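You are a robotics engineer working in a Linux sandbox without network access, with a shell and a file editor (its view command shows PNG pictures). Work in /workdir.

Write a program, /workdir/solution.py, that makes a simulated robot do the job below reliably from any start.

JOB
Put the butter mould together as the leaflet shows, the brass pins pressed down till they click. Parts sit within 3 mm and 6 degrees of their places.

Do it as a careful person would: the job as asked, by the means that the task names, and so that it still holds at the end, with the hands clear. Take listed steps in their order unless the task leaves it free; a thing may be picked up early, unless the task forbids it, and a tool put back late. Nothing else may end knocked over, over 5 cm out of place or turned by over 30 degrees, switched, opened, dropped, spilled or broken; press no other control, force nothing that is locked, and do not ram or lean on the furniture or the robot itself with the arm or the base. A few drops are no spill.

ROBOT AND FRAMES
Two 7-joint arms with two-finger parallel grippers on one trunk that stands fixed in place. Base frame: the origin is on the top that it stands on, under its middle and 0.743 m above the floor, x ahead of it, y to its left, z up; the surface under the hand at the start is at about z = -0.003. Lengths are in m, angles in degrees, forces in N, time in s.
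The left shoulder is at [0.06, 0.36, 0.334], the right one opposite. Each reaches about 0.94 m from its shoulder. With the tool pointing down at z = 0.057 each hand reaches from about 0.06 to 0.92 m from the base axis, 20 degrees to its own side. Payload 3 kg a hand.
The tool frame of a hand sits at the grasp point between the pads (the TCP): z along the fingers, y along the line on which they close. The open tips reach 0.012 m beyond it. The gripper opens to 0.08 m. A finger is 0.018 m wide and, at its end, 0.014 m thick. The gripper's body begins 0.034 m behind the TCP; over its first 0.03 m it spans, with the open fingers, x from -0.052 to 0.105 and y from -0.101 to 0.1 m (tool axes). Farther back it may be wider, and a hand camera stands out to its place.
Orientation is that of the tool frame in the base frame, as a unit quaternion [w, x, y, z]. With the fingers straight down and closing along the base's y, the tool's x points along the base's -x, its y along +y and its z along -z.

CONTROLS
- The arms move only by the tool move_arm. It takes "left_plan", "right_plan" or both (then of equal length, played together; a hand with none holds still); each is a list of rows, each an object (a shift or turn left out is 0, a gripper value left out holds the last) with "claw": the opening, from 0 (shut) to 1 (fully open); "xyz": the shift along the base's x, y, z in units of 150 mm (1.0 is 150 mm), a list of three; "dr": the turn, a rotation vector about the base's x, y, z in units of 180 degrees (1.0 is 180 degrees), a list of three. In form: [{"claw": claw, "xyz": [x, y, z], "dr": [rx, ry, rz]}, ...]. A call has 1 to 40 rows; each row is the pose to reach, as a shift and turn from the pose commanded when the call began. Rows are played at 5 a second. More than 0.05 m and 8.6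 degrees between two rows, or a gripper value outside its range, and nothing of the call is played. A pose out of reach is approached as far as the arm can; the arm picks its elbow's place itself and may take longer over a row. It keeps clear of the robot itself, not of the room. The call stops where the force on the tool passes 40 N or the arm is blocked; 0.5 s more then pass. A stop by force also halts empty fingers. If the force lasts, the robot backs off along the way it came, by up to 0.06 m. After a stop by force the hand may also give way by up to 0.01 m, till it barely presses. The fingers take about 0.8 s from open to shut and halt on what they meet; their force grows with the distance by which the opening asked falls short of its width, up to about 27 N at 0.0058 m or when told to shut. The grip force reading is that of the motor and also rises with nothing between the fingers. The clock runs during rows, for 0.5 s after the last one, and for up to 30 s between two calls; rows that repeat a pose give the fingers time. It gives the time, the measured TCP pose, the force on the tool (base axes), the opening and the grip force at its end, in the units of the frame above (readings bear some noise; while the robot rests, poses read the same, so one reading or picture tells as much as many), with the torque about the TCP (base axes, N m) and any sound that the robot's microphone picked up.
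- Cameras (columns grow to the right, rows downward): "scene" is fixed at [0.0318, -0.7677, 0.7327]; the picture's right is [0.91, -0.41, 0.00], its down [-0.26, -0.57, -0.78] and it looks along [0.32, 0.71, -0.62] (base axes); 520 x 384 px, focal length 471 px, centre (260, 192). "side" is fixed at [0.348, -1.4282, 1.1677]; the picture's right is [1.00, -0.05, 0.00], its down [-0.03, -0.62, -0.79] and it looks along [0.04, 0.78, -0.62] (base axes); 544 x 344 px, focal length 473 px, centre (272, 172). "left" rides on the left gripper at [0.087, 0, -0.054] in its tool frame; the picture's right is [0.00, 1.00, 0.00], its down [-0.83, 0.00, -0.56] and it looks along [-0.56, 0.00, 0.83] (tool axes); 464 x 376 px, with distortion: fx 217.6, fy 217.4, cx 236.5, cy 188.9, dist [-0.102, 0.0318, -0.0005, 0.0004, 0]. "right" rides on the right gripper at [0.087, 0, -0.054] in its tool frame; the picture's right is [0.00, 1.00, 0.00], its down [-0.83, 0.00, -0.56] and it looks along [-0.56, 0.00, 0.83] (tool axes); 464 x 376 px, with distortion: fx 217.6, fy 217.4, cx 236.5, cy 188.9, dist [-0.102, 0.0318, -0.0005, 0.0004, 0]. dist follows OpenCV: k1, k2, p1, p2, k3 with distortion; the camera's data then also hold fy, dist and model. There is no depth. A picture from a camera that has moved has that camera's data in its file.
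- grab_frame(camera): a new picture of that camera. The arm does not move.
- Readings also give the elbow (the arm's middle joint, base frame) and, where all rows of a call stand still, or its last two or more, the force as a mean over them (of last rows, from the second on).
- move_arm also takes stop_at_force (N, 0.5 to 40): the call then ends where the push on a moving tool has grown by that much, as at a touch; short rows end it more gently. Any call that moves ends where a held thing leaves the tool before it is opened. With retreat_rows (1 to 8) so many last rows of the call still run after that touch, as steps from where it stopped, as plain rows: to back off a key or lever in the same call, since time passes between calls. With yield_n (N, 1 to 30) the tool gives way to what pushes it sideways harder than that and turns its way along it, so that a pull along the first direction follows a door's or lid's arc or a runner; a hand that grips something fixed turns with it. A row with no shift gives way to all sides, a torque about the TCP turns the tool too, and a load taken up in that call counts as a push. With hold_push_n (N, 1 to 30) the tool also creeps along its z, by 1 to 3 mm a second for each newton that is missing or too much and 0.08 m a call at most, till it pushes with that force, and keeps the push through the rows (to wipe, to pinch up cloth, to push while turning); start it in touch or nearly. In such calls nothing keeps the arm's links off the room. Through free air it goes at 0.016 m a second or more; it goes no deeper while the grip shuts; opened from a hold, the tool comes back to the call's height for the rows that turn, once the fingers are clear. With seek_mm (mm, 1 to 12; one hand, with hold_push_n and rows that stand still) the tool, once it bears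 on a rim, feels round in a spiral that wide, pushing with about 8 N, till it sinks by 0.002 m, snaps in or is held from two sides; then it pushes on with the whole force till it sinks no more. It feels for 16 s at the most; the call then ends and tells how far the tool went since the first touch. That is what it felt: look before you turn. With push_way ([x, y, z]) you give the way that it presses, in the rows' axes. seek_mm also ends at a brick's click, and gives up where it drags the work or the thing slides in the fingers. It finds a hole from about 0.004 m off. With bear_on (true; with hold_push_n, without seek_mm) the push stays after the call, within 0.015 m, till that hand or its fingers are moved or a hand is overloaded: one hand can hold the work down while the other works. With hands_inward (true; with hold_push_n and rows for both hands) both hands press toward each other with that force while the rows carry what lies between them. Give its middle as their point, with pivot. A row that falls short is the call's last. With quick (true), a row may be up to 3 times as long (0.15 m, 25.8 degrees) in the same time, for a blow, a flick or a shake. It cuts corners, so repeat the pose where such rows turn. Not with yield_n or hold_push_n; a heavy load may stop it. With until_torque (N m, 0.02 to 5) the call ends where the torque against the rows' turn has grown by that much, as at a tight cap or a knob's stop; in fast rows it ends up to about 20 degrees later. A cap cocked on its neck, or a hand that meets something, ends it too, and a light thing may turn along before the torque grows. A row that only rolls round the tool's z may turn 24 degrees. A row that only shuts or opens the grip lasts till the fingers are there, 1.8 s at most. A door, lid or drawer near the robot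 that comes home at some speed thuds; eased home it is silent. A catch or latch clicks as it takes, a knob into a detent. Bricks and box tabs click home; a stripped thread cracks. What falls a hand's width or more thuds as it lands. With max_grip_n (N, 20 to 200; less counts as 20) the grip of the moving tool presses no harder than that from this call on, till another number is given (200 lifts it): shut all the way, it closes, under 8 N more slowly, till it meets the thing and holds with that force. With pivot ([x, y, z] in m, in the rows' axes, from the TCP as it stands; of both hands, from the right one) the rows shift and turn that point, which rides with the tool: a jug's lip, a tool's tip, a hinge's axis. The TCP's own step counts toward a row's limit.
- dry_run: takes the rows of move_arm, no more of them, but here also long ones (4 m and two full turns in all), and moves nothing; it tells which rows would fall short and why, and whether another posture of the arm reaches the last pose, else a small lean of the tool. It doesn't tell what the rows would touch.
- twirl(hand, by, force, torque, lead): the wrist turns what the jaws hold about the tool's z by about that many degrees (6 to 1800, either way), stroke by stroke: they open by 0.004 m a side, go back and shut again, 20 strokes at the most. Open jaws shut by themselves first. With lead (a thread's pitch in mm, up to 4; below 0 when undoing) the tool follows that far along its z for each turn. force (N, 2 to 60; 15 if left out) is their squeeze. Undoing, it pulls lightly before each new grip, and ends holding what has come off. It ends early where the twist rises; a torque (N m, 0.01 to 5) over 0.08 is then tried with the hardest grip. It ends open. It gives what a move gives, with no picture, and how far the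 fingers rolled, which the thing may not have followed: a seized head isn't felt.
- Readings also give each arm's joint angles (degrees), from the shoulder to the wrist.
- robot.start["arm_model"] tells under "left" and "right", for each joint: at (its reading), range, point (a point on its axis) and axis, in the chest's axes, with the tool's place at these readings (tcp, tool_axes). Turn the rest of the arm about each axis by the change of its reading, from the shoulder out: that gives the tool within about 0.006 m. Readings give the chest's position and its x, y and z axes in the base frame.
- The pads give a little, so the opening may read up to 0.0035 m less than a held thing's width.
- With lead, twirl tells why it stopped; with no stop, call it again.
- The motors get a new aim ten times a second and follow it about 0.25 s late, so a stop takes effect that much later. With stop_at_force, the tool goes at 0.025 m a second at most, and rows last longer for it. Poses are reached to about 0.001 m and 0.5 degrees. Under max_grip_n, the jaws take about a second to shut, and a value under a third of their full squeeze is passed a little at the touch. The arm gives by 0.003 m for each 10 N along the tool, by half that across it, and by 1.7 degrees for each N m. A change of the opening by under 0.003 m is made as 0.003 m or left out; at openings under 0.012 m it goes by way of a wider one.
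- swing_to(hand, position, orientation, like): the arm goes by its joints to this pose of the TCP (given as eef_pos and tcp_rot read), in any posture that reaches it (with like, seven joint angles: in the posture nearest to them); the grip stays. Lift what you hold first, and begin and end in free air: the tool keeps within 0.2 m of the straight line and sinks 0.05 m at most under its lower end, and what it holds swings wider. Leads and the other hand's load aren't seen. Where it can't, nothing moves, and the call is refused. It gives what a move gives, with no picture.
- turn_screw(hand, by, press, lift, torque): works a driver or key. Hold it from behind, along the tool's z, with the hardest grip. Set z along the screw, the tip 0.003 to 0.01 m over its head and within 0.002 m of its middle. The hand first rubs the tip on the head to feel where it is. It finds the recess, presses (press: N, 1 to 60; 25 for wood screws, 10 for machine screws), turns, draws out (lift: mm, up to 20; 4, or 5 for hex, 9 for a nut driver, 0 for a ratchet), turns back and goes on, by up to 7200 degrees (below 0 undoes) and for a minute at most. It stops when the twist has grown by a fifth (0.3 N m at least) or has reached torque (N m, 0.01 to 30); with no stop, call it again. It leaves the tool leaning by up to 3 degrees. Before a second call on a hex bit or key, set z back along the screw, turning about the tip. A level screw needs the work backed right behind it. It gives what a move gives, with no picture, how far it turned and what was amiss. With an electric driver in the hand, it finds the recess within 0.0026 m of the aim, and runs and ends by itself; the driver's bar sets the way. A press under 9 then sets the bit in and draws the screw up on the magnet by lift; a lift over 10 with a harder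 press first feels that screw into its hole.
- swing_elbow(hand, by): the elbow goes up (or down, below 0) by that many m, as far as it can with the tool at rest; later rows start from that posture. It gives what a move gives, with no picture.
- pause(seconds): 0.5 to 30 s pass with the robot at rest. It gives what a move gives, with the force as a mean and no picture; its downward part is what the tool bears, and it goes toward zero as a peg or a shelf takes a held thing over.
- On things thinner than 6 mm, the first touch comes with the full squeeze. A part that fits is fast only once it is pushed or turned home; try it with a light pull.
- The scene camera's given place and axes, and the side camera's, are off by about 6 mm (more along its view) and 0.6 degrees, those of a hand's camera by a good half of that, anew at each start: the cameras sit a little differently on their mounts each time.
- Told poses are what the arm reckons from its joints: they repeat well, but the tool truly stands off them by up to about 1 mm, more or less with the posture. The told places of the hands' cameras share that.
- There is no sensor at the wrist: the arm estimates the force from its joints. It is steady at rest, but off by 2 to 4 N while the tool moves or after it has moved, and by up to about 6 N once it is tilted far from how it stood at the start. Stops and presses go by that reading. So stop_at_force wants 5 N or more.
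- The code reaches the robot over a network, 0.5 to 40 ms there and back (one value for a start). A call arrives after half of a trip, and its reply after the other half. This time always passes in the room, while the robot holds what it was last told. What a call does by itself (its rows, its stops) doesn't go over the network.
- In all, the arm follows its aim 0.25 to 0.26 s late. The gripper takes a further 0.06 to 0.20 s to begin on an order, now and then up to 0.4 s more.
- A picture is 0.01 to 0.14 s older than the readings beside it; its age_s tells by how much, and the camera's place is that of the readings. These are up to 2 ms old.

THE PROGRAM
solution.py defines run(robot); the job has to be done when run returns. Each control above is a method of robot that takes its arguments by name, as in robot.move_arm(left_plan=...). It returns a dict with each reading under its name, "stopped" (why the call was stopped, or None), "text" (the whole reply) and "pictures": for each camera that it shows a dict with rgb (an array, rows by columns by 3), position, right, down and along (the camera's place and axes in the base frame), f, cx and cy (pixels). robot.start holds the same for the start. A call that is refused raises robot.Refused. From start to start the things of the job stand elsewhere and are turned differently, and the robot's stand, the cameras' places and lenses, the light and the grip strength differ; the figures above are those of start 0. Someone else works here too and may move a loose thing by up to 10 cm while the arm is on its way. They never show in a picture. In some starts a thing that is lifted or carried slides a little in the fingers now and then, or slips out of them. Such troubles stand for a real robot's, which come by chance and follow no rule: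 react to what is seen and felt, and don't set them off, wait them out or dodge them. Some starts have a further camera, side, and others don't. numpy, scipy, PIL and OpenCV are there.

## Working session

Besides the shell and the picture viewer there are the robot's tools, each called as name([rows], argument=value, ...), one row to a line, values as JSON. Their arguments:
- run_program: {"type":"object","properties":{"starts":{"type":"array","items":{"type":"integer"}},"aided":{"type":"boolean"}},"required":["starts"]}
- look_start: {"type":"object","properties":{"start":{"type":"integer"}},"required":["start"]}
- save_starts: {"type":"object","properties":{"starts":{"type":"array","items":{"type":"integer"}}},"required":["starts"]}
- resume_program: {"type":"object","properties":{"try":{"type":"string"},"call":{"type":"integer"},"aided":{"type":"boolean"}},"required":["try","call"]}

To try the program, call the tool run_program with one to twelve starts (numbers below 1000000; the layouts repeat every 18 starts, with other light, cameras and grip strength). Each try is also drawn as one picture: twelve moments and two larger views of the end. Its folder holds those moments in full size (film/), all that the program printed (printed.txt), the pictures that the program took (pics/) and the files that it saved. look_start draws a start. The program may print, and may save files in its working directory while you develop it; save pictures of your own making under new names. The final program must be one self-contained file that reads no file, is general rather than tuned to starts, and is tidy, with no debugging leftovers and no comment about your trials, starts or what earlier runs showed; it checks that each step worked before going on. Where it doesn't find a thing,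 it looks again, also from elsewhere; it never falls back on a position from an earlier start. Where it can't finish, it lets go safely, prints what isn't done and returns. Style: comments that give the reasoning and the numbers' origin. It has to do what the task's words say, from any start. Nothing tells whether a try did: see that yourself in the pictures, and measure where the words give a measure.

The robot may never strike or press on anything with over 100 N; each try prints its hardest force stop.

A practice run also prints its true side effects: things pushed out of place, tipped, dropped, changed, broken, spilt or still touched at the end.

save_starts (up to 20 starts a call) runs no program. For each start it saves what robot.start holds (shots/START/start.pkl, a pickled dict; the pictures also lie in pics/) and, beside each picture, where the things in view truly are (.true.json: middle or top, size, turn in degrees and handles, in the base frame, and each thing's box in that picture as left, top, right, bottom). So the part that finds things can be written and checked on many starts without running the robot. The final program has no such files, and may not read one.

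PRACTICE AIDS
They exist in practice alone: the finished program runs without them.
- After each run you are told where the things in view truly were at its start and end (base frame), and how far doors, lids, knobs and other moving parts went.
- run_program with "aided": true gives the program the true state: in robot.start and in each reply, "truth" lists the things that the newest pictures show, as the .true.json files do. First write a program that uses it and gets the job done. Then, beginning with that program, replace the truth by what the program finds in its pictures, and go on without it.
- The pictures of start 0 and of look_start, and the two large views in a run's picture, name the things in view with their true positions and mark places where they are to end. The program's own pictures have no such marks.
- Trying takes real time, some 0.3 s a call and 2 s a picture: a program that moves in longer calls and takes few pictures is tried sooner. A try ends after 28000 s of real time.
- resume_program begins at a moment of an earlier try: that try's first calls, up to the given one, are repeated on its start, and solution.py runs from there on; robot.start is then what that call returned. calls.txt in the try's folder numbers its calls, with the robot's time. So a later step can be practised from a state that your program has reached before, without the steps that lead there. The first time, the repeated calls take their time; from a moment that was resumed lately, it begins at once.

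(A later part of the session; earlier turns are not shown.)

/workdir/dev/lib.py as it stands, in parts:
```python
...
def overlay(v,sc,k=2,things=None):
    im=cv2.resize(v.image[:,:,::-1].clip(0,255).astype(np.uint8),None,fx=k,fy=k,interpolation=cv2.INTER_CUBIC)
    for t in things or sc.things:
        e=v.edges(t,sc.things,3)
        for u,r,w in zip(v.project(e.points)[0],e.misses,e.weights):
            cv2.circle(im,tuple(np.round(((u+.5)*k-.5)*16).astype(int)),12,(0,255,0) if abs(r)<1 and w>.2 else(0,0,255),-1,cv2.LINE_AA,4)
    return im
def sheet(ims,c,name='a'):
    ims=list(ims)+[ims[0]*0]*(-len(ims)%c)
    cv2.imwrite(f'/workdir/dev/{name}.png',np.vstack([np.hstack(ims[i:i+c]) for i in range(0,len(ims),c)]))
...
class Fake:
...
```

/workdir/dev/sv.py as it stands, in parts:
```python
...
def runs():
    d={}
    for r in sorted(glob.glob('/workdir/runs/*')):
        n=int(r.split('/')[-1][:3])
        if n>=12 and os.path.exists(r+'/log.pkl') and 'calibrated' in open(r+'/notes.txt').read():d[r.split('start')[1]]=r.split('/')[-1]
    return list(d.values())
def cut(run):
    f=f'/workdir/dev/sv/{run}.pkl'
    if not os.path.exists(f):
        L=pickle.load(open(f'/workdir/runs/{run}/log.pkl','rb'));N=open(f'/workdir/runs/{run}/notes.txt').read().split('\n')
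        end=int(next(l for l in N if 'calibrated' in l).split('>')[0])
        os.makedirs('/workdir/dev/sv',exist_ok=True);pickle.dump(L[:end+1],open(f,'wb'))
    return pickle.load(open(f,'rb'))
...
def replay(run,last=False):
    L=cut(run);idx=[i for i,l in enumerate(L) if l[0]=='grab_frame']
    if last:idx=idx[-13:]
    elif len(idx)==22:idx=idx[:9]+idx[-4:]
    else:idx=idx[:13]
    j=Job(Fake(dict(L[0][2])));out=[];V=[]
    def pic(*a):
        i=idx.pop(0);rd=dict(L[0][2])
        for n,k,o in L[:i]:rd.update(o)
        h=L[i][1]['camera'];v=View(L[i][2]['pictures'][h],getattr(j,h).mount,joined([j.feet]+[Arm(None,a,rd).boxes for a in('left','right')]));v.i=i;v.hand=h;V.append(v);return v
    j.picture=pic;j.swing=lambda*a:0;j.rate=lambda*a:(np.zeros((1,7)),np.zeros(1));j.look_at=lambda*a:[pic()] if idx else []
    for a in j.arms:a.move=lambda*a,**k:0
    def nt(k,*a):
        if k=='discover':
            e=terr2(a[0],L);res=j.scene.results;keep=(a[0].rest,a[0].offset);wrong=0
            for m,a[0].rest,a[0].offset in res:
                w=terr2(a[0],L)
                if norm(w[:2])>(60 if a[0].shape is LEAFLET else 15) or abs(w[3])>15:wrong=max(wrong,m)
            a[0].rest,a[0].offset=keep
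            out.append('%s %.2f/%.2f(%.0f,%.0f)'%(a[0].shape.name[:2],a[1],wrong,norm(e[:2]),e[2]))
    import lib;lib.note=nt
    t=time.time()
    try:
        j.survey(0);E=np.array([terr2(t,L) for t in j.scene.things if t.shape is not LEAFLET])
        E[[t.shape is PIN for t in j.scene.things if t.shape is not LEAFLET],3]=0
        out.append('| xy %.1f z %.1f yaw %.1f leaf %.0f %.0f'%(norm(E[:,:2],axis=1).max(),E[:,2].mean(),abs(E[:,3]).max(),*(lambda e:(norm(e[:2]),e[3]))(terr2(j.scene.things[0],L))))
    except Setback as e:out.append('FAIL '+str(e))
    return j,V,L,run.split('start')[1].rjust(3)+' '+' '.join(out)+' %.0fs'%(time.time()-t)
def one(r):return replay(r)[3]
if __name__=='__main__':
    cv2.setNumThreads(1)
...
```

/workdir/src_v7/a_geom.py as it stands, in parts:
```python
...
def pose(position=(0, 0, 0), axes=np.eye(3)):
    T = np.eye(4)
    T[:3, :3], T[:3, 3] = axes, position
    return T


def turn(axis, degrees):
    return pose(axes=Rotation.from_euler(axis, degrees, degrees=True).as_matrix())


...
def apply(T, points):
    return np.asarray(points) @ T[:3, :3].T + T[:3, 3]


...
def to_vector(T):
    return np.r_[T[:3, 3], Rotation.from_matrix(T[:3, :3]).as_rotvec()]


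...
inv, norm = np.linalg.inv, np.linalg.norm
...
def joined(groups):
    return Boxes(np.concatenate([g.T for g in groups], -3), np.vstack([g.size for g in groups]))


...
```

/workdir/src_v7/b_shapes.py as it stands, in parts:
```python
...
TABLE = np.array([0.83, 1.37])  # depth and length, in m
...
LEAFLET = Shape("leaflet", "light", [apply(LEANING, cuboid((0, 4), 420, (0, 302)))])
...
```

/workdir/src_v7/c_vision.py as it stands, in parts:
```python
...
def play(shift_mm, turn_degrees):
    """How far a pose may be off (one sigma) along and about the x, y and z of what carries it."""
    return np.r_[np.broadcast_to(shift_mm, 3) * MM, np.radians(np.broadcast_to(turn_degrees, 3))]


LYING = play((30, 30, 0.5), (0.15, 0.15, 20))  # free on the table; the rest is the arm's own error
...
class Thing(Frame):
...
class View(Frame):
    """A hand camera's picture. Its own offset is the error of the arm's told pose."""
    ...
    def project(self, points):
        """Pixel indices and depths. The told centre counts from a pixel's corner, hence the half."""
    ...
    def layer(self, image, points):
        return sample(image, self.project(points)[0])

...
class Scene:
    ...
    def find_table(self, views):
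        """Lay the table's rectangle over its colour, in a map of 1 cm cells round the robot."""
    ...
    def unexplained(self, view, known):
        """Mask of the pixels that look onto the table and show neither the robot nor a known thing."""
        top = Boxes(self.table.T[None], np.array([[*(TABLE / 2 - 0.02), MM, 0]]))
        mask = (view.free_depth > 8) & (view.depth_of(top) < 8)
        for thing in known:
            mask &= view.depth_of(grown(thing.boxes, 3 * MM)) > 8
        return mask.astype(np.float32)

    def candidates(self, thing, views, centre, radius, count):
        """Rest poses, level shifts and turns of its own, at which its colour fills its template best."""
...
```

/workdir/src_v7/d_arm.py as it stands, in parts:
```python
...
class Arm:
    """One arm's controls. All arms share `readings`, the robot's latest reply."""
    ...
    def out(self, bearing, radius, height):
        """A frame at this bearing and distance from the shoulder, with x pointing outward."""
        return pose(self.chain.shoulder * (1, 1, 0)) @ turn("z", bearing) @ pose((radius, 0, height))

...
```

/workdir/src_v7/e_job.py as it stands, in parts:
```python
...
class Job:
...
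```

```bash
cd /workdir && cat src/a_geom.py src/b_shapes.py
```

```text
"""Put the butter mould together in the leaflet's order.

Print block, two grooved sides (grooves inward), two end pieces, two yokes, two
brass pins (pressed till they click), presser.

The hand cameras survey the table; things are found by colour and shape and then
measured by fitting their models' edges, which also calibrates the cameras' mounts
and gives the table's height. For each part a planner picks the arm and the grasp.
The part is measured again just before it is gripped, once more in the fingers
together with the mould, and a last time in its seat.

Poses are 4x4 matrices in the base frame. Lengths are in m unless marked mm.
"""
import itertools
from collections import namedtuple
from contextlib import suppress
from functools import cache

import cv2
import numpy as np
from scipy.sparse.csgraph import dijkstra
from scipy.spatial import ConvexHull, KDTree
from scipy.spatial.transform import Rotation

MM = 0.001


class Setback(Exception):
    """A step did not work; the job looks again and plans anew."""


# ---------------------------------------------------------------------------
# Poses and boxes
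# ---------------------------------------------------------------------------

def pose(position=(0, 0, 0), axes=np.eye(3)):
    T = np.eye(4)
    T[:3, :3], T[:3, 3] = axes, position
    return T


def turn(axis, degrees):
    return pose(axes=Rotation.from_euler(axis, degrees, degrees=True).as_matrix())


def place_mm(x, y, z, yaw=0):
    return pose(np.array([x, y, z]) * MM) @ turn("z", yaw)


def raised(T, height):
    return pose((0, 0, height)) @ T


def apply(T, points):
    return np.asarray(points) @ T[:3, :3].T + T[:3, 3]


def unit(v):
    return v / (norm(v, axis=-1, keepdims=True) + 1e-12)


def pointing(a, b):
    """A pose at a, with its z towards b."""
    return pose(a, Rotation.align_vectors([np.subtract(b, a)], [(0, 0, 1)])[0].as_matrix())


def from_vector(v):
    """Pose from a shift and a rotation vector (radians)."""
    return pose(v[:3], Rotation.from_rotvec(v[3:]).as_matrix())


def to_vector(T):
    return np.r_[T[:3, 3], Rotation.from_matrix(T[:3, :3]).as_rotvec()]


def differs(A, B, distance, degrees):
    gap = to_vector(inv(A) @ B)
    return norm(gap[:3]) > distance or norm(gap[3:]) > np.radians(degrees)


inv, norm = np.linalg.inv, np.linalg.norm
DOWN = turn("y", 180)  # fingers straight down, closing along y

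# Boxes with rounded corners: their poses (..., n, 4, 4) and, for each, three half
# extents and a radius. With extents of zero they also serve as capsules.
Boxes = namedtuple("Boxes", "T size")


def boxes_around(solids, radius=0.0):
    low = np.array([s.min(0) for s in solids])
    high = np.array([s.max(0) for s in solids])
    return Boxes(np.array([pose(c) for c in (low + high) / 2]),
                 np.c_[(high - low) / 2, np.full(len(solids), radius)])


def capsule(a, b, radius):
    half = norm(np.subtract(b, a)) / 2
    return Boxes((pointing(a, b) @ pose((0, 0, half)))[None], np.array([[0, 0, half, radius]]))


def moved(T, boxes):
    """The boxes carried along by one pose, or by each of a stack of poses."""
    return Boxes(T[..., None, :, :] @ boxes.T, boxes.size)


def grown(boxes, margin):
    return Boxes(boxes.T, boxes.size + (0, 0, 0, margin))


def some(boxes, start, stop=None):
    return Boxes(boxes.T[..., start:stop, :, :], boxes.size[start:stop])


def joined(groups):
    return Boxes(np.concatenate([g.T for g in groups], -3), np.vstack([g.size for g in groups]))


def clearance(moving, fixed, enough=0.06):
    """For each of a stack of box sets, its least distance from the fixed boxes.

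    The gap along any direction is a lower bound of the distance. Tried are the 15
    separating axes and the line between the boxes' (nearly) closest points.
    """
    def nearest(T, half, point):
        local = np.einsum("...ji,...j->...i", T[..., :3, :3], point - T[..., :3, 3])
        local = np.clip(local, -half, half)
        return np.einsum("...ij,...j->...i", T[..., :3, :3], local) + T[..., :3, 3]

    centres = moving.T[:, :, None, :3, 3]
    rough = norm(nearest(fixed.T, fixed.size[:, :3], centres) - centres, axis=-1)
    rough -= (norm(moving.size[:, :3], axis=1) + moving.size[:, 3])[:, None] + fixed.size[:, 3]
    k, i, j = np.nonzero(rough < enough)
    A, a, B, b = moving.T[k, i], moving.size[i], fixed.T[j], fixed.size[j]
    on_a = A[:, :3, 3]
    for _ in range(3):
        on_b = nearest(B, b[:, :3], on_a)
        on_a = nearest(A, a[:, :3], on_b)
    u, v = A[:, :3, :3].transpose(0, 2, 1), B[:, :3, :3].transpose(0, 2, 1)
    crossed = np.cross(u[:, :, None], v[:, None]).reshape(-1, 9, 3)
    axes = np.concatenate([u, v, crossed, (on_b - on_a)[:, None]], 1) + 1e-9
    axes /= norm(axes, axis=2, keepdims=True)
    gaps = (abs(axes @ (B - A)[:, :3, 3:]) - abs(axes @ A[:, :3, :3]) @ a[:, :3, None]
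            - abs(axes @ B[:, :3, :3]) @ b[:, :3, None])
    least = np.full(len(moving.T), enough)
    np.minimum.at(least, k, gaps.max((1, 2), initial=-1) - a[:, 3] - b[:, 3])
    return least


# ---------------------------------------------------------------------------
# The things. Their measured sizes are in mm, the origin is the middle of the foot.
# ---------------------------------------------------------------------------

def cuboid(*ranges):
    """Corners of a box; a range is (from, to), or a width about zero."""
    spans = [r if np.ndim(r) else (-r / 2, r / 2) for r in ranges]
    return np.array(list(itertools.product(*spans))) * MM


def rectangle(length, width, z, x=0, y=0):
    corners = ((1, 1), (-1, 1), (-1, -1), (1, -1))
    return np.array([(x + i * length / 2, y + j * width / 2, z) for i, j in corners]) * MM


def circle(radius, z, x=0, y=0):
    a = np.radians(np.arange(0, 360, 22.5))
    return np.c_[x + radius * np.cos(a), y + radius * np.sin(a), z + 0 * a] * MM


def slab(length, width, foot, top, foot_chamfer=0, top_chamfer=0):
    levels = ((foot, foot_chamfer), (foot + foot_chamfer, 0), (top - top_chamfer, 0), (top, top_chamfer))
    return np.vstack([rectangle(length - 2 * c, width - 2 * c, z) for z, c in levels])


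def turned(*profile):
    """A round solid from (radius, height) pairs."""
    return np.vstack([circle(r, z) for r, z in profile])


class Shape:
    """Convex solids, and the outlines of holes in their top (marks)."""

    def __init__(self, name, colour, solids, marks=(), grips=(), is_round=False):
        self.name, self.colour, self.solids = name, colour, solids
        self.grips, self.is_round = grips, is_round  # the boxes that fingers take; round about z?
        self.boxes = boxes_around(solids)
        self.corners = np.vstack(solids)
        self.planes, edges = [], []
        hulls = [ConvexHull(points) for points in solids]
        for index, hull in enumerate(hulls):
            self.planes.append(np.unique(hull.equations.round(6), axis=0))
            for face, neighbours in enumerate(hull.neighbors):
                for k, other in enumerate(neighbours):
                    normals = hull.equations[[face, other], :3]
                    if other > face and normals[0] @ normals[1] < 0.9999:
                        edges.append((hull.points[np.delete(hull.simplices[face], k)], normals, index))
        for mark in marks:
            edges += [(mark[[k - 1, k]], [(0, 0, 1)] * 2, -1) for k in range(len(mark))]
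        self.ends, self.normals, self.owner = (np.array(column) for column in zip(*edges))
        self.middle = np.average(self.boxes.T[:, :3, 3], axis=0, weights=[h.volume for h in hulls])
        self.radius = norm(self.corners - self.middle, axis=1).max()

    def outside(self, points):
        """How far the points lie outside (below zero: inside)."""
        return np.min([(points @ p[:, :3].T + p[:, 3]).max(1) for p in self.planes], 0)

    def hides(self, eye, points, owner=None):
        """Which points the solids hide from the eye (or touch), other than each point's own solid."""
        hidden = np.zeros(len(points), bool)
        sight = points - eye
        if (norm(np.cross(sight, self.middle - eye), axis=1) < self.radius * norm(sight, axis=1)).any():
            for index, planes in enumerate(self.planes):
                a, b = (p @ planes[:, :3].T + planes[:, 3] - 0.3 * MM for p in (points, eye))
                crossing = a / (a - b + 1e-12)
                enters, leaves = np.where(a > 0, crossing, 0).max(1), np.where(b > 0, crossing, 1).min(1)
                hidden |= (enters <= leaves) & ~((a > 0) & (b > 0)).any(1) & (owner != index)
        return hidden

    def outline(self, eye, step):
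        """Points `step` radians apart on the edges that show: silhouette, sharp folds, marks.

        Returns them with their edges' directions and outward normals.
        """
        start, along = self.ends[:, 0], self.ends[:, 1] - self.ends[:, 0]
        sight = eye - self.ends.mean(1)
        distance = norm(sight, axis=1)
        facing = np.einsum("ijk,ik->ij", self.normals, sight) / distance[:, None]
        sharp = ((self.normals[:, 0] * self.normals[:, 1]).sum(1) < 0.3) | (self.owner < 0)
        shows = (facing.prod(1) < 0) | (sharp & (facing > 0.12).all(1))
        angle = np.r_[0, np.cumsum(shows * norm(np.cross(along, sight), axis=1) / distance ** 2)]
        at = np.arange(step / 2, angle[-1], step)
        edge = np.searchsorted(angle, at) - 1
        points = start[edge] + along[edge] * ((at - angle[edge]) / np.diff(angle)[edge])[:, None]
        lifted = points + np.outer(self.owner[edge] < 0, (0, 0, 0.5 * MM))
        seen = ~self.hides(eye, lifted, self.owner[edge])
        return points[seen], along[edge[seen]], self.normals[edge[seen]].sum(1)


def side_solids():
    """A 176 x 14 x 64 board less two grooves, 11 wide and 5 deep, in its +y face."""
    board = slab(176, 14, 0, 64, 1.2, 1.2)
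    cuts = [((-88, -7), (88, 2)), ((-88, 2), (-66, 7)), ((-55, 2), (55, 7)), ((66, 2), (88, 7))]
    return [np.clip(board, np.r_[low, 0] * MM, np.r_[high, 64] * MM) for low, high in cuts]


BOTH = (1, -1)
TABLE = np.array([0.83, 1.37])  # depth and length, in m
BASE = Shape("base", "yellow", [cuboid(210, 116, (0, 22))],
             [rectangle(93.2, 37.2, 22)] + [rectangle(177.4, 15.2, 22, y=33 * s) for s in BOTH]
             + [circle(4.6, 22, x=78 * s) for s in BOTH])
BLOCK = Shape("print block", "red", [slab(107.6, 49.9, 5.5, 21.5, 0.3, 0.9), slab(92, 36, 0, 5.5, 1.3)],
              [circle(6.1, 21.5, x=7.7 * s) * (1, 1.2, 1) for s in BOTH],  # the carving's two ovals
              grips=[cuboid(107.6, 49.9, (5.5, 21.5))])
SIDE = Shape("grooved side", "yellow", side_solids(), grips=[cuboid(176, 14, (0, 64))])
END = Shape("end piece", "yellow", [slab(10, 60.8, 0, 56, 2, 2)], grips=[cuboid(10, 60.8, (0, 56))])
YOKE = Shape("yoke", "red",
             [cuboid(18, 104, (20, 36))]
             + [np.vstack([cuboid(18, (40.6 * s, 52 * s), (5.7, 20)), cuboid(18, (43.4 * s, 52 * s), (0, 0))])
                for s in BOTH],
             [circle(4.6, 36)], grips=[cuboid(18, 104, (20, 36))])
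PIN = Shape("brass pin", "brass",
            [turned((2.4, 0), (3.9, 3.7), (3.9, 86.4)), turned((9, 86.4), (9.9, 88.3), (9.9, 102.3), (6, 105.6))],
            # The head is taken a little high, to keep the fingers off the yoke; the shaft only to fetch a fallen pin.
            grips=[cuboid(20, 20, (86, 112)), cuboid(7.8, 7.8, (0, 86))], is_round=True)
PRESSER = Shape("presser", "yellow",
                [slab(107, 49.3, 0, 11.6, 1.7, 0.7), turned((9, 11.6), (9, 50)),
                 turned((9, 50), (15, 58), (15, 75), (10.7, 78.5), (2, 80))],
                grips=[cuboid(30, 30, (50, 80))], is_round=True)
LONG_DRAINER = Shape("long drainer", "yellow", [cuboid(116, 200, (0, 20))])
SHORT_DRAINER = Shape("short drainer", "yellow", [cuboid(104, 170, (0, 30))])
# The leaflet is a board that leans back by 30 degrees on its stand; its x points away from the reader.
LEANING = place_mm(-96, 0, 3) @ turn("y", 30)
LEAFLET = Shape("leaflet", "light", [apply(LEANING, cuboid((0, 4), 420, (0, 302)))])
LEAFLET.boxes = moved(LEANING, boxes_around([cuboid((0, 150), 420, (0, 302))], 3 * MM))

# Where the drainers' slots hold their parts.
RACKS = {
    LONG_DRAINER: [(SIDE, place_mm(33 * s, 0, 8, 90)) for s in BOTH],
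    SHORT_DRAINER: [(END, place_mm(28 * s, -40, 16)) for s in BOTH] + [(PIN, place_mm(28 * s, 50, 6)) for s in BOTH],
}

# The leaflet's steps: each kind of part with its seats on the base. The sides sink
# 8 mm into their slots, the yokes' bars rest on them, the pins' heads on the yokes.
STEPS = [
    (BLOCK, [place_mm(0, 0, 16.5)]),
    (SIDE, [place_mm(0, -33, 14), place_mm(0, 33, 14, 180)]),
    (END, [place_mm(60.5 * s, 0, 22) for s in BOTH]),
    (YOKE, [place_mm(78 * s, 0, 58) for s in BOTH]),
    (PIN, [place_mm(78 * s, 0, 8) for s in BOTH]),
    (PRESSER, [place_mm(0, 0, 38)]),
]


def equal_turns(shape):
    """The turns about its own z that leave a part looking and fitting the same."""
    step = {SIDE: 360, LONG_DRAINER: 360, SHORT_DRAINER: 360, LEAFLET: 360, PIN: 30}.get(shape, 180)
    return [turn("z", a) for a in range(0, 360, step)]


def tidied(shape, T):
    """Of the poses that look like this one, the one that suits the planner's grasps and seats."""
    if shape in (SIDE, END) and T[2, 2] < 0:  # they are the same upside down
        return T @ pose(shape.middle) @ turn("y", 180) @ pose(-shape.middle)
    if shape is PIN:  # its y level
        return T @ turn("z", np.degrees(np.arctan2(T[2, 1], T[2, 0])))
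    return T


@cache
def resting_poses(shape):
    """The distinct ways a part can rest on a level top at the origin, upright first."""
    hull = ConvexHull(shape.corners)
    found = []
    for plane in sorted(np.unique(hull.equations.round(5), axis=0), key=lambda plane: plane[2]):
        T = pose(axes=Rotation.align_vectors([(0, 0, -1)], [plane[:3]])[0].as_matrix()) @ pose(-shape.middle)
        height = -apply(T, shape.corners)[:, 2].min()
        plumb = apply(inv(T), circle(50, -1000) * height)  # under its middle, when tipped by 3 degrees any way
        stands = (plumb @ hull.equations[:, :3].T + hull.equations[:, 3]).max() < 0.02 * MM
        if stands and all(norm(apply(E, T[2, :3]) - old[2, :3]) > 0.3 for old in found for E in equal_turns(shape)):
            found.append(raised(tidied(shape, T) if shape is PIN else T, height))
    return found
```

```bash
cd /workdir/dev && sed -i 's/LEAFLET = Shape("leaflet", "light"/LEAFLET = Shape("leaflet", "paper"/' ../src/b_shapes.py && timeout 570 python sv.py > sv_paper.txt 2>&1; awk '{printf "%s %s %s ", $1,$2,$3; for(i=NF-10;i<=NF;i++) printf "%s ", $i; print ""}' sv_paper.txt
```

```text
1 le 0.35/0.14(20,2) | xy 1.1 z 0.7 yaw 0.5 leaf 20 0 17s 
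11 le 0.58/0.29(20,-0) | xy 0.7 z 0.3 yaw 0.5 leaf 20 0 17s 
12 le 0.52/0.27(17,0) | xy 1.3 z 0.9 yaw 0.6 leaf 19 0 18s 
16 le 0.55/0.24(24,12) | xy 1.2 z 0.0 yaw 0.3 leaf 20 0 17s 
17 le 0.68/0.31(18,4) | xy 1.6 z 0.1 yaw 0.6 leaf 20 -0 16s 
25 le 0.39/0.26(17,3) | xy 1.3 z 0.6 yaw 0.5 leaf 20 -0 15s 
6 le 0.54/0.34(20,-1) | xy 1.3 z 0.3 yaw 0.5 leaf 20 -0 16s 
8 le 0.45/0.21(17,3) | xy 1.4 z 0.6 yaw 0.7 leaf 20 -0 16s 
10 le 0.49/0.26(28,10) | xy 1.5 z 0.4 yaw 0.8 leaf 20 -0 16s 
13 le 0.46/0.21(19,6) | xy 1.1 z -0.6 yaw 0.5 leaf 20 0 17s 
14 le 0.38/0.20(20,4) | xy 1.1 z 0.1 yaw 0.4 leaf 19 0 18s 
15 le 0.43/0.26(17,-2) | xy 0.7 z 0.2 yaw 0.7 leaf 19 0 18s 
2 le 0.50/0.27(17,-3) | xy 1.2 z 0.2 yaw 0.5 leaf 20 -0 16s 
23 le 0.49/0.29(16,3) | xy 0.9 z -0.5 yaw 0.5 leaf 20 -0 17s 
3 le 0.57/0.28(21,9) | xy 0.8 z 0.5 yaw 0.5 leaf 19 0 17s 
9 le 0.46/0.30(18,1) | xy 1.2 z 0.1 yaw 0.5 leaf 21 0 16s 
0 le 0.47/0.30(16,2) | xy 1.1 z 0.6 yaw 0.5 leaf 20 0 16s 
4 le 0.64/0.29(24,5) | xy 1.3 z 1.0 yaw 0.6 leaf 21 -0 17s 
37 le 0.36/0.15(23,1) | xy 0.9 z 0.4 yaw 0.6 leaf 20 0 17s 
42 le 0.65/0.39(20,0) | xy 0.8 z -0.3 yaw 0.5 leaf 20 -0 16s 
43 le 0.56/0.29(18,-0) | xy 1.5 z 0.6 yaw 0.6 leaf 19 -0 16s 
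50 le 0.32/0.24(21,3) | xy 0.8 z 0.5 yaw 0.4 leaf 20 0 16s 
52 le 0.45/0.23(16,4) | xy 1.5 z 0.5 yaw 0.5 leaf 18 0 17s 
53 le 0.53/0.23(23,6) | xy 0.9 z -0.3 yaw 0.7 leaf 20 -0 18s 
41 le 0.66/0.23(21,2) | xy 1.1 z 0.5 yaw 0.4 leaf 20 -0 18s 
44 le 0.39/0.22(21,-0) | xy 1.2 z -0.6 yaw 0.5 leaf 20 0 17s 
46 le 0.60/0.35(20,0) | xy 0.5 z 0.4 yaw 0.7 leaf 20 -0 17s 
47 le 0.52/0.31(27,8) | xy 1.5 z -0.3 yaw 0.5 leaf 20 0 16s 
48 le 0.51/0.19(17,-3) | xy 1.4 z 0.6 yaw 0.7 leaf 20 0 16s 
54 le 0.47/0.25(14,-4) | xy 1.3 z -0.0 yaw 0.5 leaf 20 0 16s 
55 le 0.52/0.10(18,10) | xy 1.8 z 0.8 yaw 0.7 leaf 19 0 15s 
56 le 0.47/0.30(23,3) | xy 1.4 z -0.5 yaw 0.6 leaf 21 -0 18s 
57 le 0.72/0.34(21,4) | xy 1.7 z 0.2 yaw 0.4 leaf 20 0 16s 
58 le 0.56/0.32(20,-1) | xy 0.7 z -0.7 yaw 0.6 leaf 20 -0 17s 
59 le 0.51/0.27(21,4) | xy 0.9 z -0.3 yaw 0.4 leaf 20 -0 18s 
60 le 0.54/0.28(18,-6) | xy 1.2 z -0.0 yaw 0.5 leaf 20 -0 17s 
61 le 0.49/0.21(16,2) | xy 0.8 z -0.5 yaw 0.5 leaf 19 -0 16s 
62 le 0.59/0.25(23,5) | xy 1.2 z -0.5 yaw 0.6 leaf 19 -0 17s 
63 le 0.55/0.31(23,1) | xy 1.0 z -0.5 yaw 0.5 leaf 20 0 16s 
64 le 0.64/0.28(20,7) | xy 1.5 z -0.1 yaw 0.5 leaf 20 -0 16s 
65 le 0.44/0.23(25,8) | xy 1.4 z 0.6 yaw 0.5 leaf 20 0 16s 
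72 le 0.49/0.31(20,4) | xy 1.2 z -0.1 yaw 0.4 leaf 20 0 16s 
73 le 0.16/0.16(609,3) | xy 1.5 z -0.2 yaw 0.4 leaf 613 -2 13s 
74 le 0.23/0.05(26,9) | xy 0.8 z -0.0 yaw 0.7 leaf 529 -1 14s 
75 le 0.60/0.31(16,-1) | xy 1.5 z -0.2 yaw 0.5 leaf 19 0 16s 
76 le 0.63/0.25(21,1) | xy 0.9 z -0.5 yaw 0.5 leaf 20 -0 17s 
78 le 0.46/0.25(17,10) | xy 1.6 z -0.1 yaw 0.5 leaf 19 -0 16s 
79 le 0.49/0.26(18,4) | xy 0.6 z -0.6 yaw 0.6 leaf 19 -0 15s 
81 le 0.56/0.38(19,4) | xy 1.1 z -0.3 yaw 0.5 leaf 20 0 15s 
85 le 0.45/0.14(20,5) | xy 0.9 z 0.2 yaw 0.5 leaf 775 1 14s 
87 le 0.42/0.31(18,-4) | xy 1.3 z 1.6 yaw 0.7 leaf 20 0 16s 
88 le 0.69/0.30(23,3) | xy 1.4 z -0.1 yaw 0.5 leaf 20 0 15s 
```

```bash
cd /workdir && for r in runs/025*; do echo $r $(grep -m1 "discover <leaf" $r/notes.txt | sed -E 's/ off\[[^]]*\]//') $(grep -m1 calibrated $r/notes.txt | grep -o "<leaflet[^>]*>" | sed -E 's/ off\[[^]]*\]//'); done; ls dev; grep -n paper dev/*.py | head
```

```text
runs/025_start72 29> discover <leaflet err[-18.3 -5.6 3.1 0.5 0]> 0.28 [0.28 0.27 0.23 0.05 0.03 0.2 0.14 0.03] <leaflet err[-19.8 -2.7 -0.1 0.1 0]>
runs/025_start73 30> discover <leaflet err[-17.5 -11.1 1.1 0.5 0]> 0.45 [0.06 0.05 0.06 0.06 0.06 0.04 0.45 0.04] <leaflet err[-17.2 -10.7 0.8 0.3 0]>
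runs/025_start74 29> discover <leaflet err[-24.3 -2.2 4.8 0.3 0]> 0.20 [0.07 0.05 0.03 0.2 0.05 0.03 0.05 0.04] <leaflet err[-20.4 -1.7 1.3 -0 0]>
runs/025_start75 29> discover <leaflet err[-15.1 -1.7 -2.5 0.4 0]> 0.37 [0.37 0.07 0.37 0.04 0.03 0.34 0.21 0.02] <leaflet err[-18.9 2.5 -0.4 0.4 0]>
runs/025_start76 29> discover <leaflet err[-20.5 -3.4 1.5 -0.3 0]> 0.35 [0.35 0.15 0.11 0.35 0.12 0.35 0.03 0.03] <leaflet err[-20 0.7 1.2 -0.3 0]>
runs/025_start78 29> discover <leaflet err[-16.5 -5.4 10.2 -0.1 0]> 0.32 [0.32 0.04 0.32 0.03 0.16 0.04 0.04 0.04] <leaflet err[-18.1 -4.7 1.6 -0.3 0]>
runs/025_start79 30> discover <leaflet err[-15.1 -13.3 -3.2 -0.8 0]> 0.28 [0.28 0.06 0.06 0.28 0.05 0.03 0.02 0.24] <leaflet err[-15.7 -11.2 1.2 -0.4 0]>
runs/025_start81 29> discover <leaflet err[-19.4 -0.6 4.5 0.3 0]> 0.39 [0.39 0.03 0.35 0.25 0.39 0.03 0.04 0.05] <leaflet err[-19.7 -0.1 1.3 0.1 0]>
runs/025_start85 30> discover <leaflet err[-14.9 -14.9 6.6 0.1 0]> 0.32 [0.04 0.32 0.03 0.03 0.04 0.32 0.07 0.04] <leaflet err[-16.3 -11.4 0.8 0.6 0]>
runs/025_start87 29> discover <leaflet err[-17 0.9 -3.6 -0.2 0]> 0.24 [0.24 0.05 0.08 0.11 0.24 0.03 0.13 0.05] <leaflet err[-19.7 2.8 1.7 0.1 0]>
runs/025_start88 29> discover <leaflet err[-23.2 -0.7 4 0.5 0]> 0.41 [0.41 0.05 0.09 0.04 0.22 0.02 0.03 0.07] <leaflet err[-20.4 -1.6 1.1 0.4 0]>
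a.png
all_scene.png
b.png
c_old.py
drops.py
e1.py
e10.py
e2.py
e3.py
e4.py
e5.py
e6.py
e7.py
e8.py
e9.py
ed.py
feas.py
feas2.py
g2.py
g3.py
g4.py
g5.py
guard.py
guardE.pkl
kin0.py
lay.py
lay.txt
layouts.png
lib.py
lib0.py
ov
p1.py
p2.py
p3.py
p4.py
p5.py
p6.py
pc
plot.py
q1.py
q2.py
q3.py
q4.py
q5.py
q6.py
r1.py
r2.py
r3.py
r4.py
r5.py
r6.py
r7.py
s0.txt
s1.txt
s2.py
s3.py
s4.py
s5.py
s6.py
s7.py
s8.py
s9.py
shapefit.py
shapefit2.py
sheet.py
show.py
sim.py
sv
sv.py
sv2.npy
sv2.py
sv3.py
sv_paper.txt
t1.py
t2.py
t3.py
t4.py
t5.py
t6.py
tables.pkl
truth18.pkl
vis0.py
```

```bash
cd /workdir/dev && cat > t1.py <<'E'
from sv import *
ims=[]
for r in ('025_start73','025_start74','025_start85'):
    j,V,L,s=replay(r);print(s)
    tr=[t for n,k,o in L for t in o.get('truth',[]) if t['name']=='leaflet'][0]
    c=np.array(tr['centre'])
    vs=sorted(V,key=lambda v:norm(v.project(c[None])[0][0]-v.centre))[:2]
    for v in vs:
        ims+= [overlay(v,j.scene,1,[j.scene.things[0]]), cv2.cvtColor((v.evidence['paper']*255).astype(np.uint8),cv2.COLOR_GRAY2BGR)]
sheet(ims,4)
E
python t1.py
```

```text
 73 le 0.16/0.16(609,3) ba 0.94/0.46(0,-1) lo 0.83/0.35(1,-0) sh 0.83/0.41(1,-0) pr 0.81/0.51(1,-0) pr 0.93/0.42(1,0) yo 0.90/0.46(1,-0) yo 0.81/0.22(1,-0) | xy 1.5 z -0.2 yaw 0.4 leaf 613 -2 12s
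 74 le 0.23/0.05(26,9) ba 0.96/0.62(4,4) lo 0.79/0.20(1,0) sh 0.82/0.53(1,1) pr 0.75/0.48(1,1) pr 0.83/0.49(1,1) yo 0.86/0.37(0,1) yo 0.87/0.34(2,1) | xy 0.8 z -0.0 yaw 0.7 leaf 529 -1 12s
 85 le 0.45/0.14(20,5) ba 0.78/0.51(3,-2) lo 0.72/0.43(1,-0) sh 0.80/0.38(1,0) pr 0.79/0.62(0,0) pr 0.93/0.47(0,1) yo 0.88/0.34(0,0) yo 0.87/0.34(1,0) | xy 0.9 z 0.2 yaw 0.5 leaf 775 1 12s
```

View /workdir/dev/a.png

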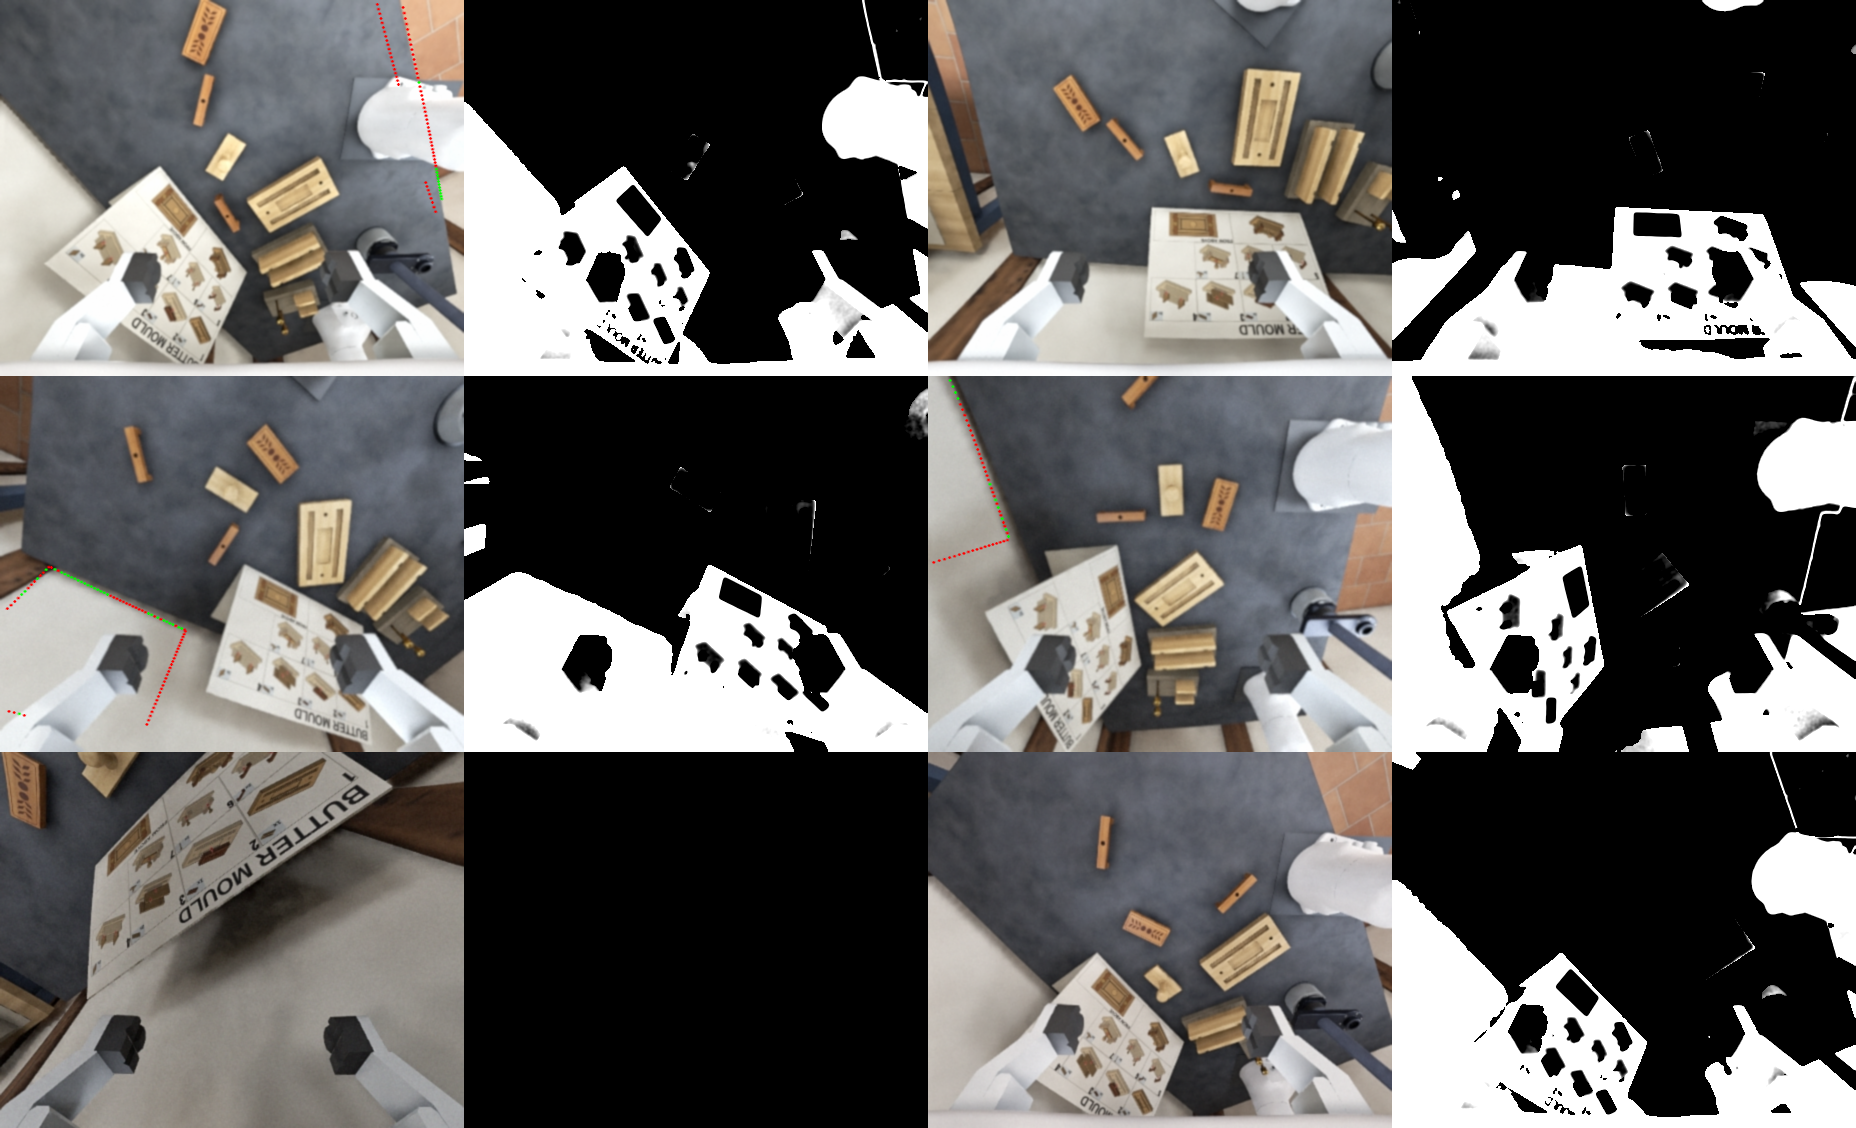

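```bash
cd /workdir/dev && cat > lf0.py <<'E'
# cache the first nine survey views and the table for all recorded surveys
from sv import *
def prep(run):
    L=cut(run);idx=[i for i,l in enumerate(L) if l[0]=='grab_frame'][:9]
    j=Job(Fake(dict(L[0][2])));V=[]
    for i in idx:
        rd=dict(L[0][2])
        for n,k,o in L[:i]:rd.update(o)
        h=L[i][1]['camera'];V.append(View(L[i][2]['pictures'][h],getattr(j,h).mount,joined([j.feet]+[Arm(None,a,rd).boxes for a in('left','right')])))
    j.scene.find_table(V);th=Thing(LEAFLET,j.scene.table,pose(),LYING+play((0,0,2),0));j.scene.things=[th]
    tr=[t for n,k,o in L for t in o.get('truth',[]) if t['name']=='leaflet'][0]
    T=inv(j.scene.table.T)@pose([*tr['centre'][:2],0])@turn('z',tr['yaw']+90)
    c=(LEAFLET.corners.min(0)+LEAFLET.corners.max(0))/2
    T=T@pose((-c[0]-0.02,0,0))
    return j,V,th,T
def e(T,R):
    v=to_vector(inv(T)@R)*U;return '(%.0f %.0f %.0f)'%(v[0],v[1],v[5])
if __name__=='__main__':
  for r in runs()[-14:]:
    j,V,th,T=prep(r)
    print(r,'true',(T[:2,3]*1e3).round(),np.degrees(np.arctan2(T[1,0],T[0,0])).round())
    for col in('light','paper'):
        LEAFLET.colour=col
        print('  ',col,*[e(T,c) for c in j.scene.candidates(th,V,j.scene.table.T[:3,3],TABLE[1]/2,8)])
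E
python lf0.py
```

```text
024_start63 true [318.   3.] 0.0
   light (12 -3 0) (-348 102 -24) (-3 -63 15) (-18 -3 -15) (12 -108 0) (-348 117 -9) (-288 222 -30) (27 162 -30)
   paper (12 -3 0) (12 -3 15) (-33 -3 -15) (-18 102 -27) (42 -108 27) (12 -108 0) (-3 102 -12) (-63 -3 -30)
024_start64 true [301. -12.] -0.0
   light (14 -3 0) (-16 12 -18) (-16 -108 0) (-1 -78 18) (-226 222 27) (14 147 -27) (14 102 -3) (-226 207 12)
   paper (-1 -18 6) (-31 -3 -9) (29 -48 24) (14 132 -27) (-1 102 -6) (-16 -123 0) (74 267 -30) (-511 222 27)
024_start65 true [302.  90.] 2.0
   light (-333 -16 -6) (-18 -15 1) (-368 -134 -6) (-366 -75 -21) (-19 -30 16) (-17 15 -15) (-333 -16 10) (-312 118 -3)
   paper (-18 -15 1) (11 -31 16) (4 135 -33) (-13 105 -18) (-33 -29 -15) (2 105 -3) (-8 -135 -9) (22 -137 10)
025_start72 true [304.  38.] 0.0
   light (11 -8 -0) (-19 -8 -15) (-4 -68 18) (-349 7 -30) (-19 -113 -0) (-379 -8 3) (-4 97 -12) (-394 7 -15)
   paper (26 7 12) (-34 -8 -9) (26 -38 27) (26 -98 12) (-19 97 -30) (11 97 -12) (11 -113 -3) (-604 -413 -30)
025_start73 true [292. -39.] 1.0
   light (-306 62 -32) (-289 107 -17) (-232 15 11) (-259 121 -2) (-227 210 -26) (-368 -41 -32) (7 -21 5) (-292 2 -14)
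   paper (-576 54 23) (-576 54 8) (-612 -170 -29) (-595 -95 -2) (-598 -230 -5) (-186 629 -29) (-602 -365 -2) (-597 400 5)
025_start74 true [291.  71.] -3.0
   light (-255 -142 -7) (-246 -7 -1) (-209 -155 18) (-5 -11 -4) (-231 -6 -16) (-238 -186 -22) (-233 39 15) (-218 55 30)
   paper (-20 -27 -1) (-556 -471 -28) (23 20 15) (-565 -261 30) (43 -84 30) (-557 -456 -13) (-507 463 30) (-569 175 15)
025_start75 true [273.  14.] 4.0
   light (-4 -14 -5) (-343 73 -2) (-6 -44 11) (-344 58 -17) (-17 17 -20) (-353 -47 2) (-12 -119 -5) (-209 243 -8)
   paper (-20 -28 -5) (24 -46 23) (7 121 -32) (-49 -10 -20) (5 106 -17) (-78 7 -35) (-11 92 -2) (-600 -133 23)
025_start76 true [266. -24.] 3.0
   light (-12 -20 -6) (-246 125 -15) (-14 -65 10) (-268 -39 -9) (-247 95 1) (-232 110 -33) (-257 231 16) (-24 56 -24)
   paper (-13 -35 -3) (19 9 13) (9 129 -30) (44 -98 25) (-41 11 -18) (9 114 -15) (20 24 -33) (-6 115 4)
025_start78 true [293. -23.] 1.0
   light (-8 -7 -4) (-53 9 -31) (22 -7 12) (-9 -112 -1) (6 -97 27) (23 113 -28) (-292 41 -13) (-260 310 27)
   paper (-8 -37 -1) (22 -7 15) (8 98 -13) (-8 -7 -19) (24 143 -28) (36 -112 18) (-563 13 18) (-594 -182 -31)
025_start79 true [319.  11.] 1.0
   light (11 -11 -1) (-409 23 -10) (-49 5 -25) (11 -41 18) (-332 247 -22) (-393 83 9) (-3 124 -31) (10 -116 -1)
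   paper (11 4 6) (-18 95 -31) (11 -26 21) (-19 -25 -10) (-3 94 -16) (25 -101 6) (40 -131 27) (-94 -10 -31)
025_start81 true [308.   3.] 0.0
   light (7 -3 0) (-308 132 -18) (7 -63 15) (-8 -108 0) (-23 12 -15) (22 147 -30) (-278 237 -30) (-353 72 -3)
   paper (22 12 6) (37 -33 24) (-23 -3 -12) (-8 117 -27) (22 -93 9) (7 102 -12) (22 -108 -12) (-548 -258 -24)
025_start85 true [308.  10.] 1.0
   light (-260 247 27) (-368 -22 -28) (7 -10 -1) (-204 -203 -28) (-413 -81 -13) (-319 368 21) (-413 -36 3) (-414 -126 -31)
   paper (-607 10 15) (-608 -95 -1) (-8 -10 -1) (-609 -200 -1) (-622 10 -1) (23 5 15) (-640 -229 -31) (-611 -425 -1)
025_start87 true [309.   2.] -0.0
   light (21 -17 0) (-249 13 12) (-204 -122 15) (-249 133 -3) (-9 -2 -15) (-219 -122 0) (-264 118 15) (6 -122 -3)
   paper (21 -2 6) (-24 -17 -12) (36 -62 24) (-9 103 -27) (6 103 -12) (-564 -272 -27) (-24 -107 6) (21 -122 -12)
025_start88 true [286. 104.] 4.0
   light (-16 3 -7) (-340 -125 -7) (-333 -20 -10) (-2 -14 8) (-287 -9 -34) (-342 -155 11) (-62 -9 -25) (-346 11 5)
   paper (-18 -27 -1) (15 15 14) (-8 107 -25) (-32 -11 -16) (-7 -88 14) (-1 1 -31) (9 136 -10) (29 210 -34)
```

```bash
cd /workdir/dev && cat > lf1.py <<'E'
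from lf0 import *
def cands(self, thing, views, centre, radius, count,prior,ring,ev,neg):
        cell = 0.015
        template = self.template(thing, cell)
        template[template[:,3]<0,3]*=ring
        pad, half = int(norm(template[:, :2], axis=1).max() / cell) + 2, int(radius / cell)
        floor = self.floor(centre, half + pad, cell)
        masks = [self.unexplained(view, []) for view in views]
        images = [np.dstack([(ev(view)-neg*(1-view.evidence['light'])) * mask, mask]).astype(np.float32) for view, mask in zip(views, masks)]
        levels, layers = np.round(template[:, 2] / (2 * cell)), {}
        for level in set(levels):
            total = sum(view.layer(image, floor + (0, 0, 2 * cell * level)) for view, image in zip(views, images))
            layers[level] = total[..., 0] / (total[..., 1] + prior)
        yaws = np.arange(-30, 30, 3)
        scores = np.zeros((len(yaws), 2 * half + 1, 2 * half + 1), np.float32)
        for score, yaw in zip(scores, yaws):
            cells = np.round(apply(turn("z", yaw), template[:, :3])[:, :2] / cell).astype(int) + pad
            for (i, j), level, weight in zip(cells, levels, template[:, 3].tolist()):
                score += weight * layers[level][i:i + len(score), j:j + len(score)]
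        found = []
        for _ in range(count):
            k, i, j = np.unravel_index(scores.argmax(), scores.shape)
            x, y, _ = apply(inv(self.table.T), floor[i + pad, j + pad])
            found.append((scores.max(),pose((x, y, thing.rest[2, 3]), (turn("z", yaws[k]) @ thing.rest)[:3, :3])))
            scores[np.arange(k - 4, k + 5) % len(yaws), max(i - 6, 0):i + 7, max(j - 6, 0):j + 7] = -9
        return found
P=lambda v:v.evidence['paper'];Li=lambda v:v.evidence['light']
VAR={'P .3 r1':(.3,1,P,1),'P 3 r1':(3,1,P,1),'P 30 r0':(30,0,P,1),'L 30 r0':(30,0,Li,1),'L .3 r0':(.3,0,Li,1),'P .3 r0':(.3,0,P,1),'L 3 r.3':(3,.3,Li,1),'L .3 r.3':(.3,.3,Li,1)}
def one(r):
    j,V,th,T=prep(r);out=[]
    for k,a in VAR.items():
        c=cands(j.scene,th,V,j.scene.table.T[:3,3],TABLE[1]/2,12,*a)
        v=[to_vector(inv(T)@R)*U for s,R in c]
        far=max([s for (s,R),w in zip(c,v) if norm(w[:2])>200]+[c[-1][0]])
        out.append([norm(v[0][:2]),abs(v[0][5]),far/c[0][0]])
    return out
if __name__=='__main__':
    cv2.setNumThreads(1)
    with mp.Pool(2) as p:R=np.array(p.map(one,runs()))
    for i,k in enumerate(VAR):
        print(k,'xy',np.sort(R[:,i,0])[[26,-5,-3,-2,-1]].round(),'yaw',np.sort(R[:,i,1])[[26,-5,-3,-2,-1]].round(),'ratio',np.sort(R[:,i,2])[[26,-5,-3,-2,-1]].round(2))
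E
time python lf1.py
```

```text
P .3 r1 xy [ 16.  33.  35. 595. 596.] yaw [ 2.  6.  9. 17. 26.] ratio [0.53 0.67 0.9  1.   1.  ]
P 3 r1 xy [17. 31. 34. 35. 36.] yaw [2. 5. 7. 7. 7.] ratio [0.52 0.63 0.66 0.72 0.73]
P 30 r0 xy [17. 25. 31. 31. 33.] yaw [ 6. 11. 11. 11. 11.] ratio [0.38 0.45 0.47 0.47 0.51]
L 30 r0 xy [ 13.  20.  21.  23. 175.] yaw [2. 4. 5. 7. 7.] ratio [0.58 0.83 0.88 0.91 0.98]
L .3 r0 xy [ 12.  22. 175. 279. 286.] yaw [ 2.  6.  6. 32. 32.] ratio [0.57 0.82 0.93 1.   1.  ]
P .3 r0 xy [18. 27. 31. 33. 38.] yaw [ 6. 10. 11. 12. 12.] ratio [0.41 0.49 0.5  0.5  0.5 ]
L 3 r.3 xy [ 13.  20.  23. 280. 294.] yaw [ 2.  5.  6. 29. 32.] ratio [0.64 0.89 0.99 1.   1.  ]
L .3 r.3 xy [ 13.  23. 231. 294. 294.] yaw [ 2.  6. 13. 32. 32.] ratio [0.63 0.9  1.   1.   1.  ]
real	0m38.018s
user	1m9.428s
sys	0m0.854s
```

```bash
cd /workdir/dev && sed -i "s/^VAR=.*/VAR={'P .3 r.3':(.3,.3,P,1),'P .3 r.5':(.3,.5,P,1),'P 3 r.5':(3,.5,P,1),'P 9 r1':(9,1,P,1),'P 1 r1':(1,1,P,1)}/" lf1.py && python lf1.py
```

```text
P .3 r.3 xy [15. 24. 25. 26. 31.] yaw [ 3.  6.  7.  9. 10.] ratio [0.4  0.48 0.51 0.69 0.7 ]
P .3 r.5 xy [15. 24. 28. 31. 31.] yaw [2. 6. 6. 7. 9.] ratio [0.41 0.51 0.64 0.9  0.95]
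P 3 r.5 xy [16. 28. 31. 31. 36.] yaw [2. 6. 6. 7. 7.] ratio [0.38 0.43 0.47 0.5  0.5 ]
P 9 r1 xy [17. 33. 34. 35. 36.] yaw [2. 5. 6. 7. 7.] ratio [0.52 0.61 0.63 0.65 0.65]
P 1 r1 xy [15. 31. 34. 35. 51.] yaw [2. 5. 7. 7. 9.] ratio [0.53 0.65 0.79 0.89 0.91]
```

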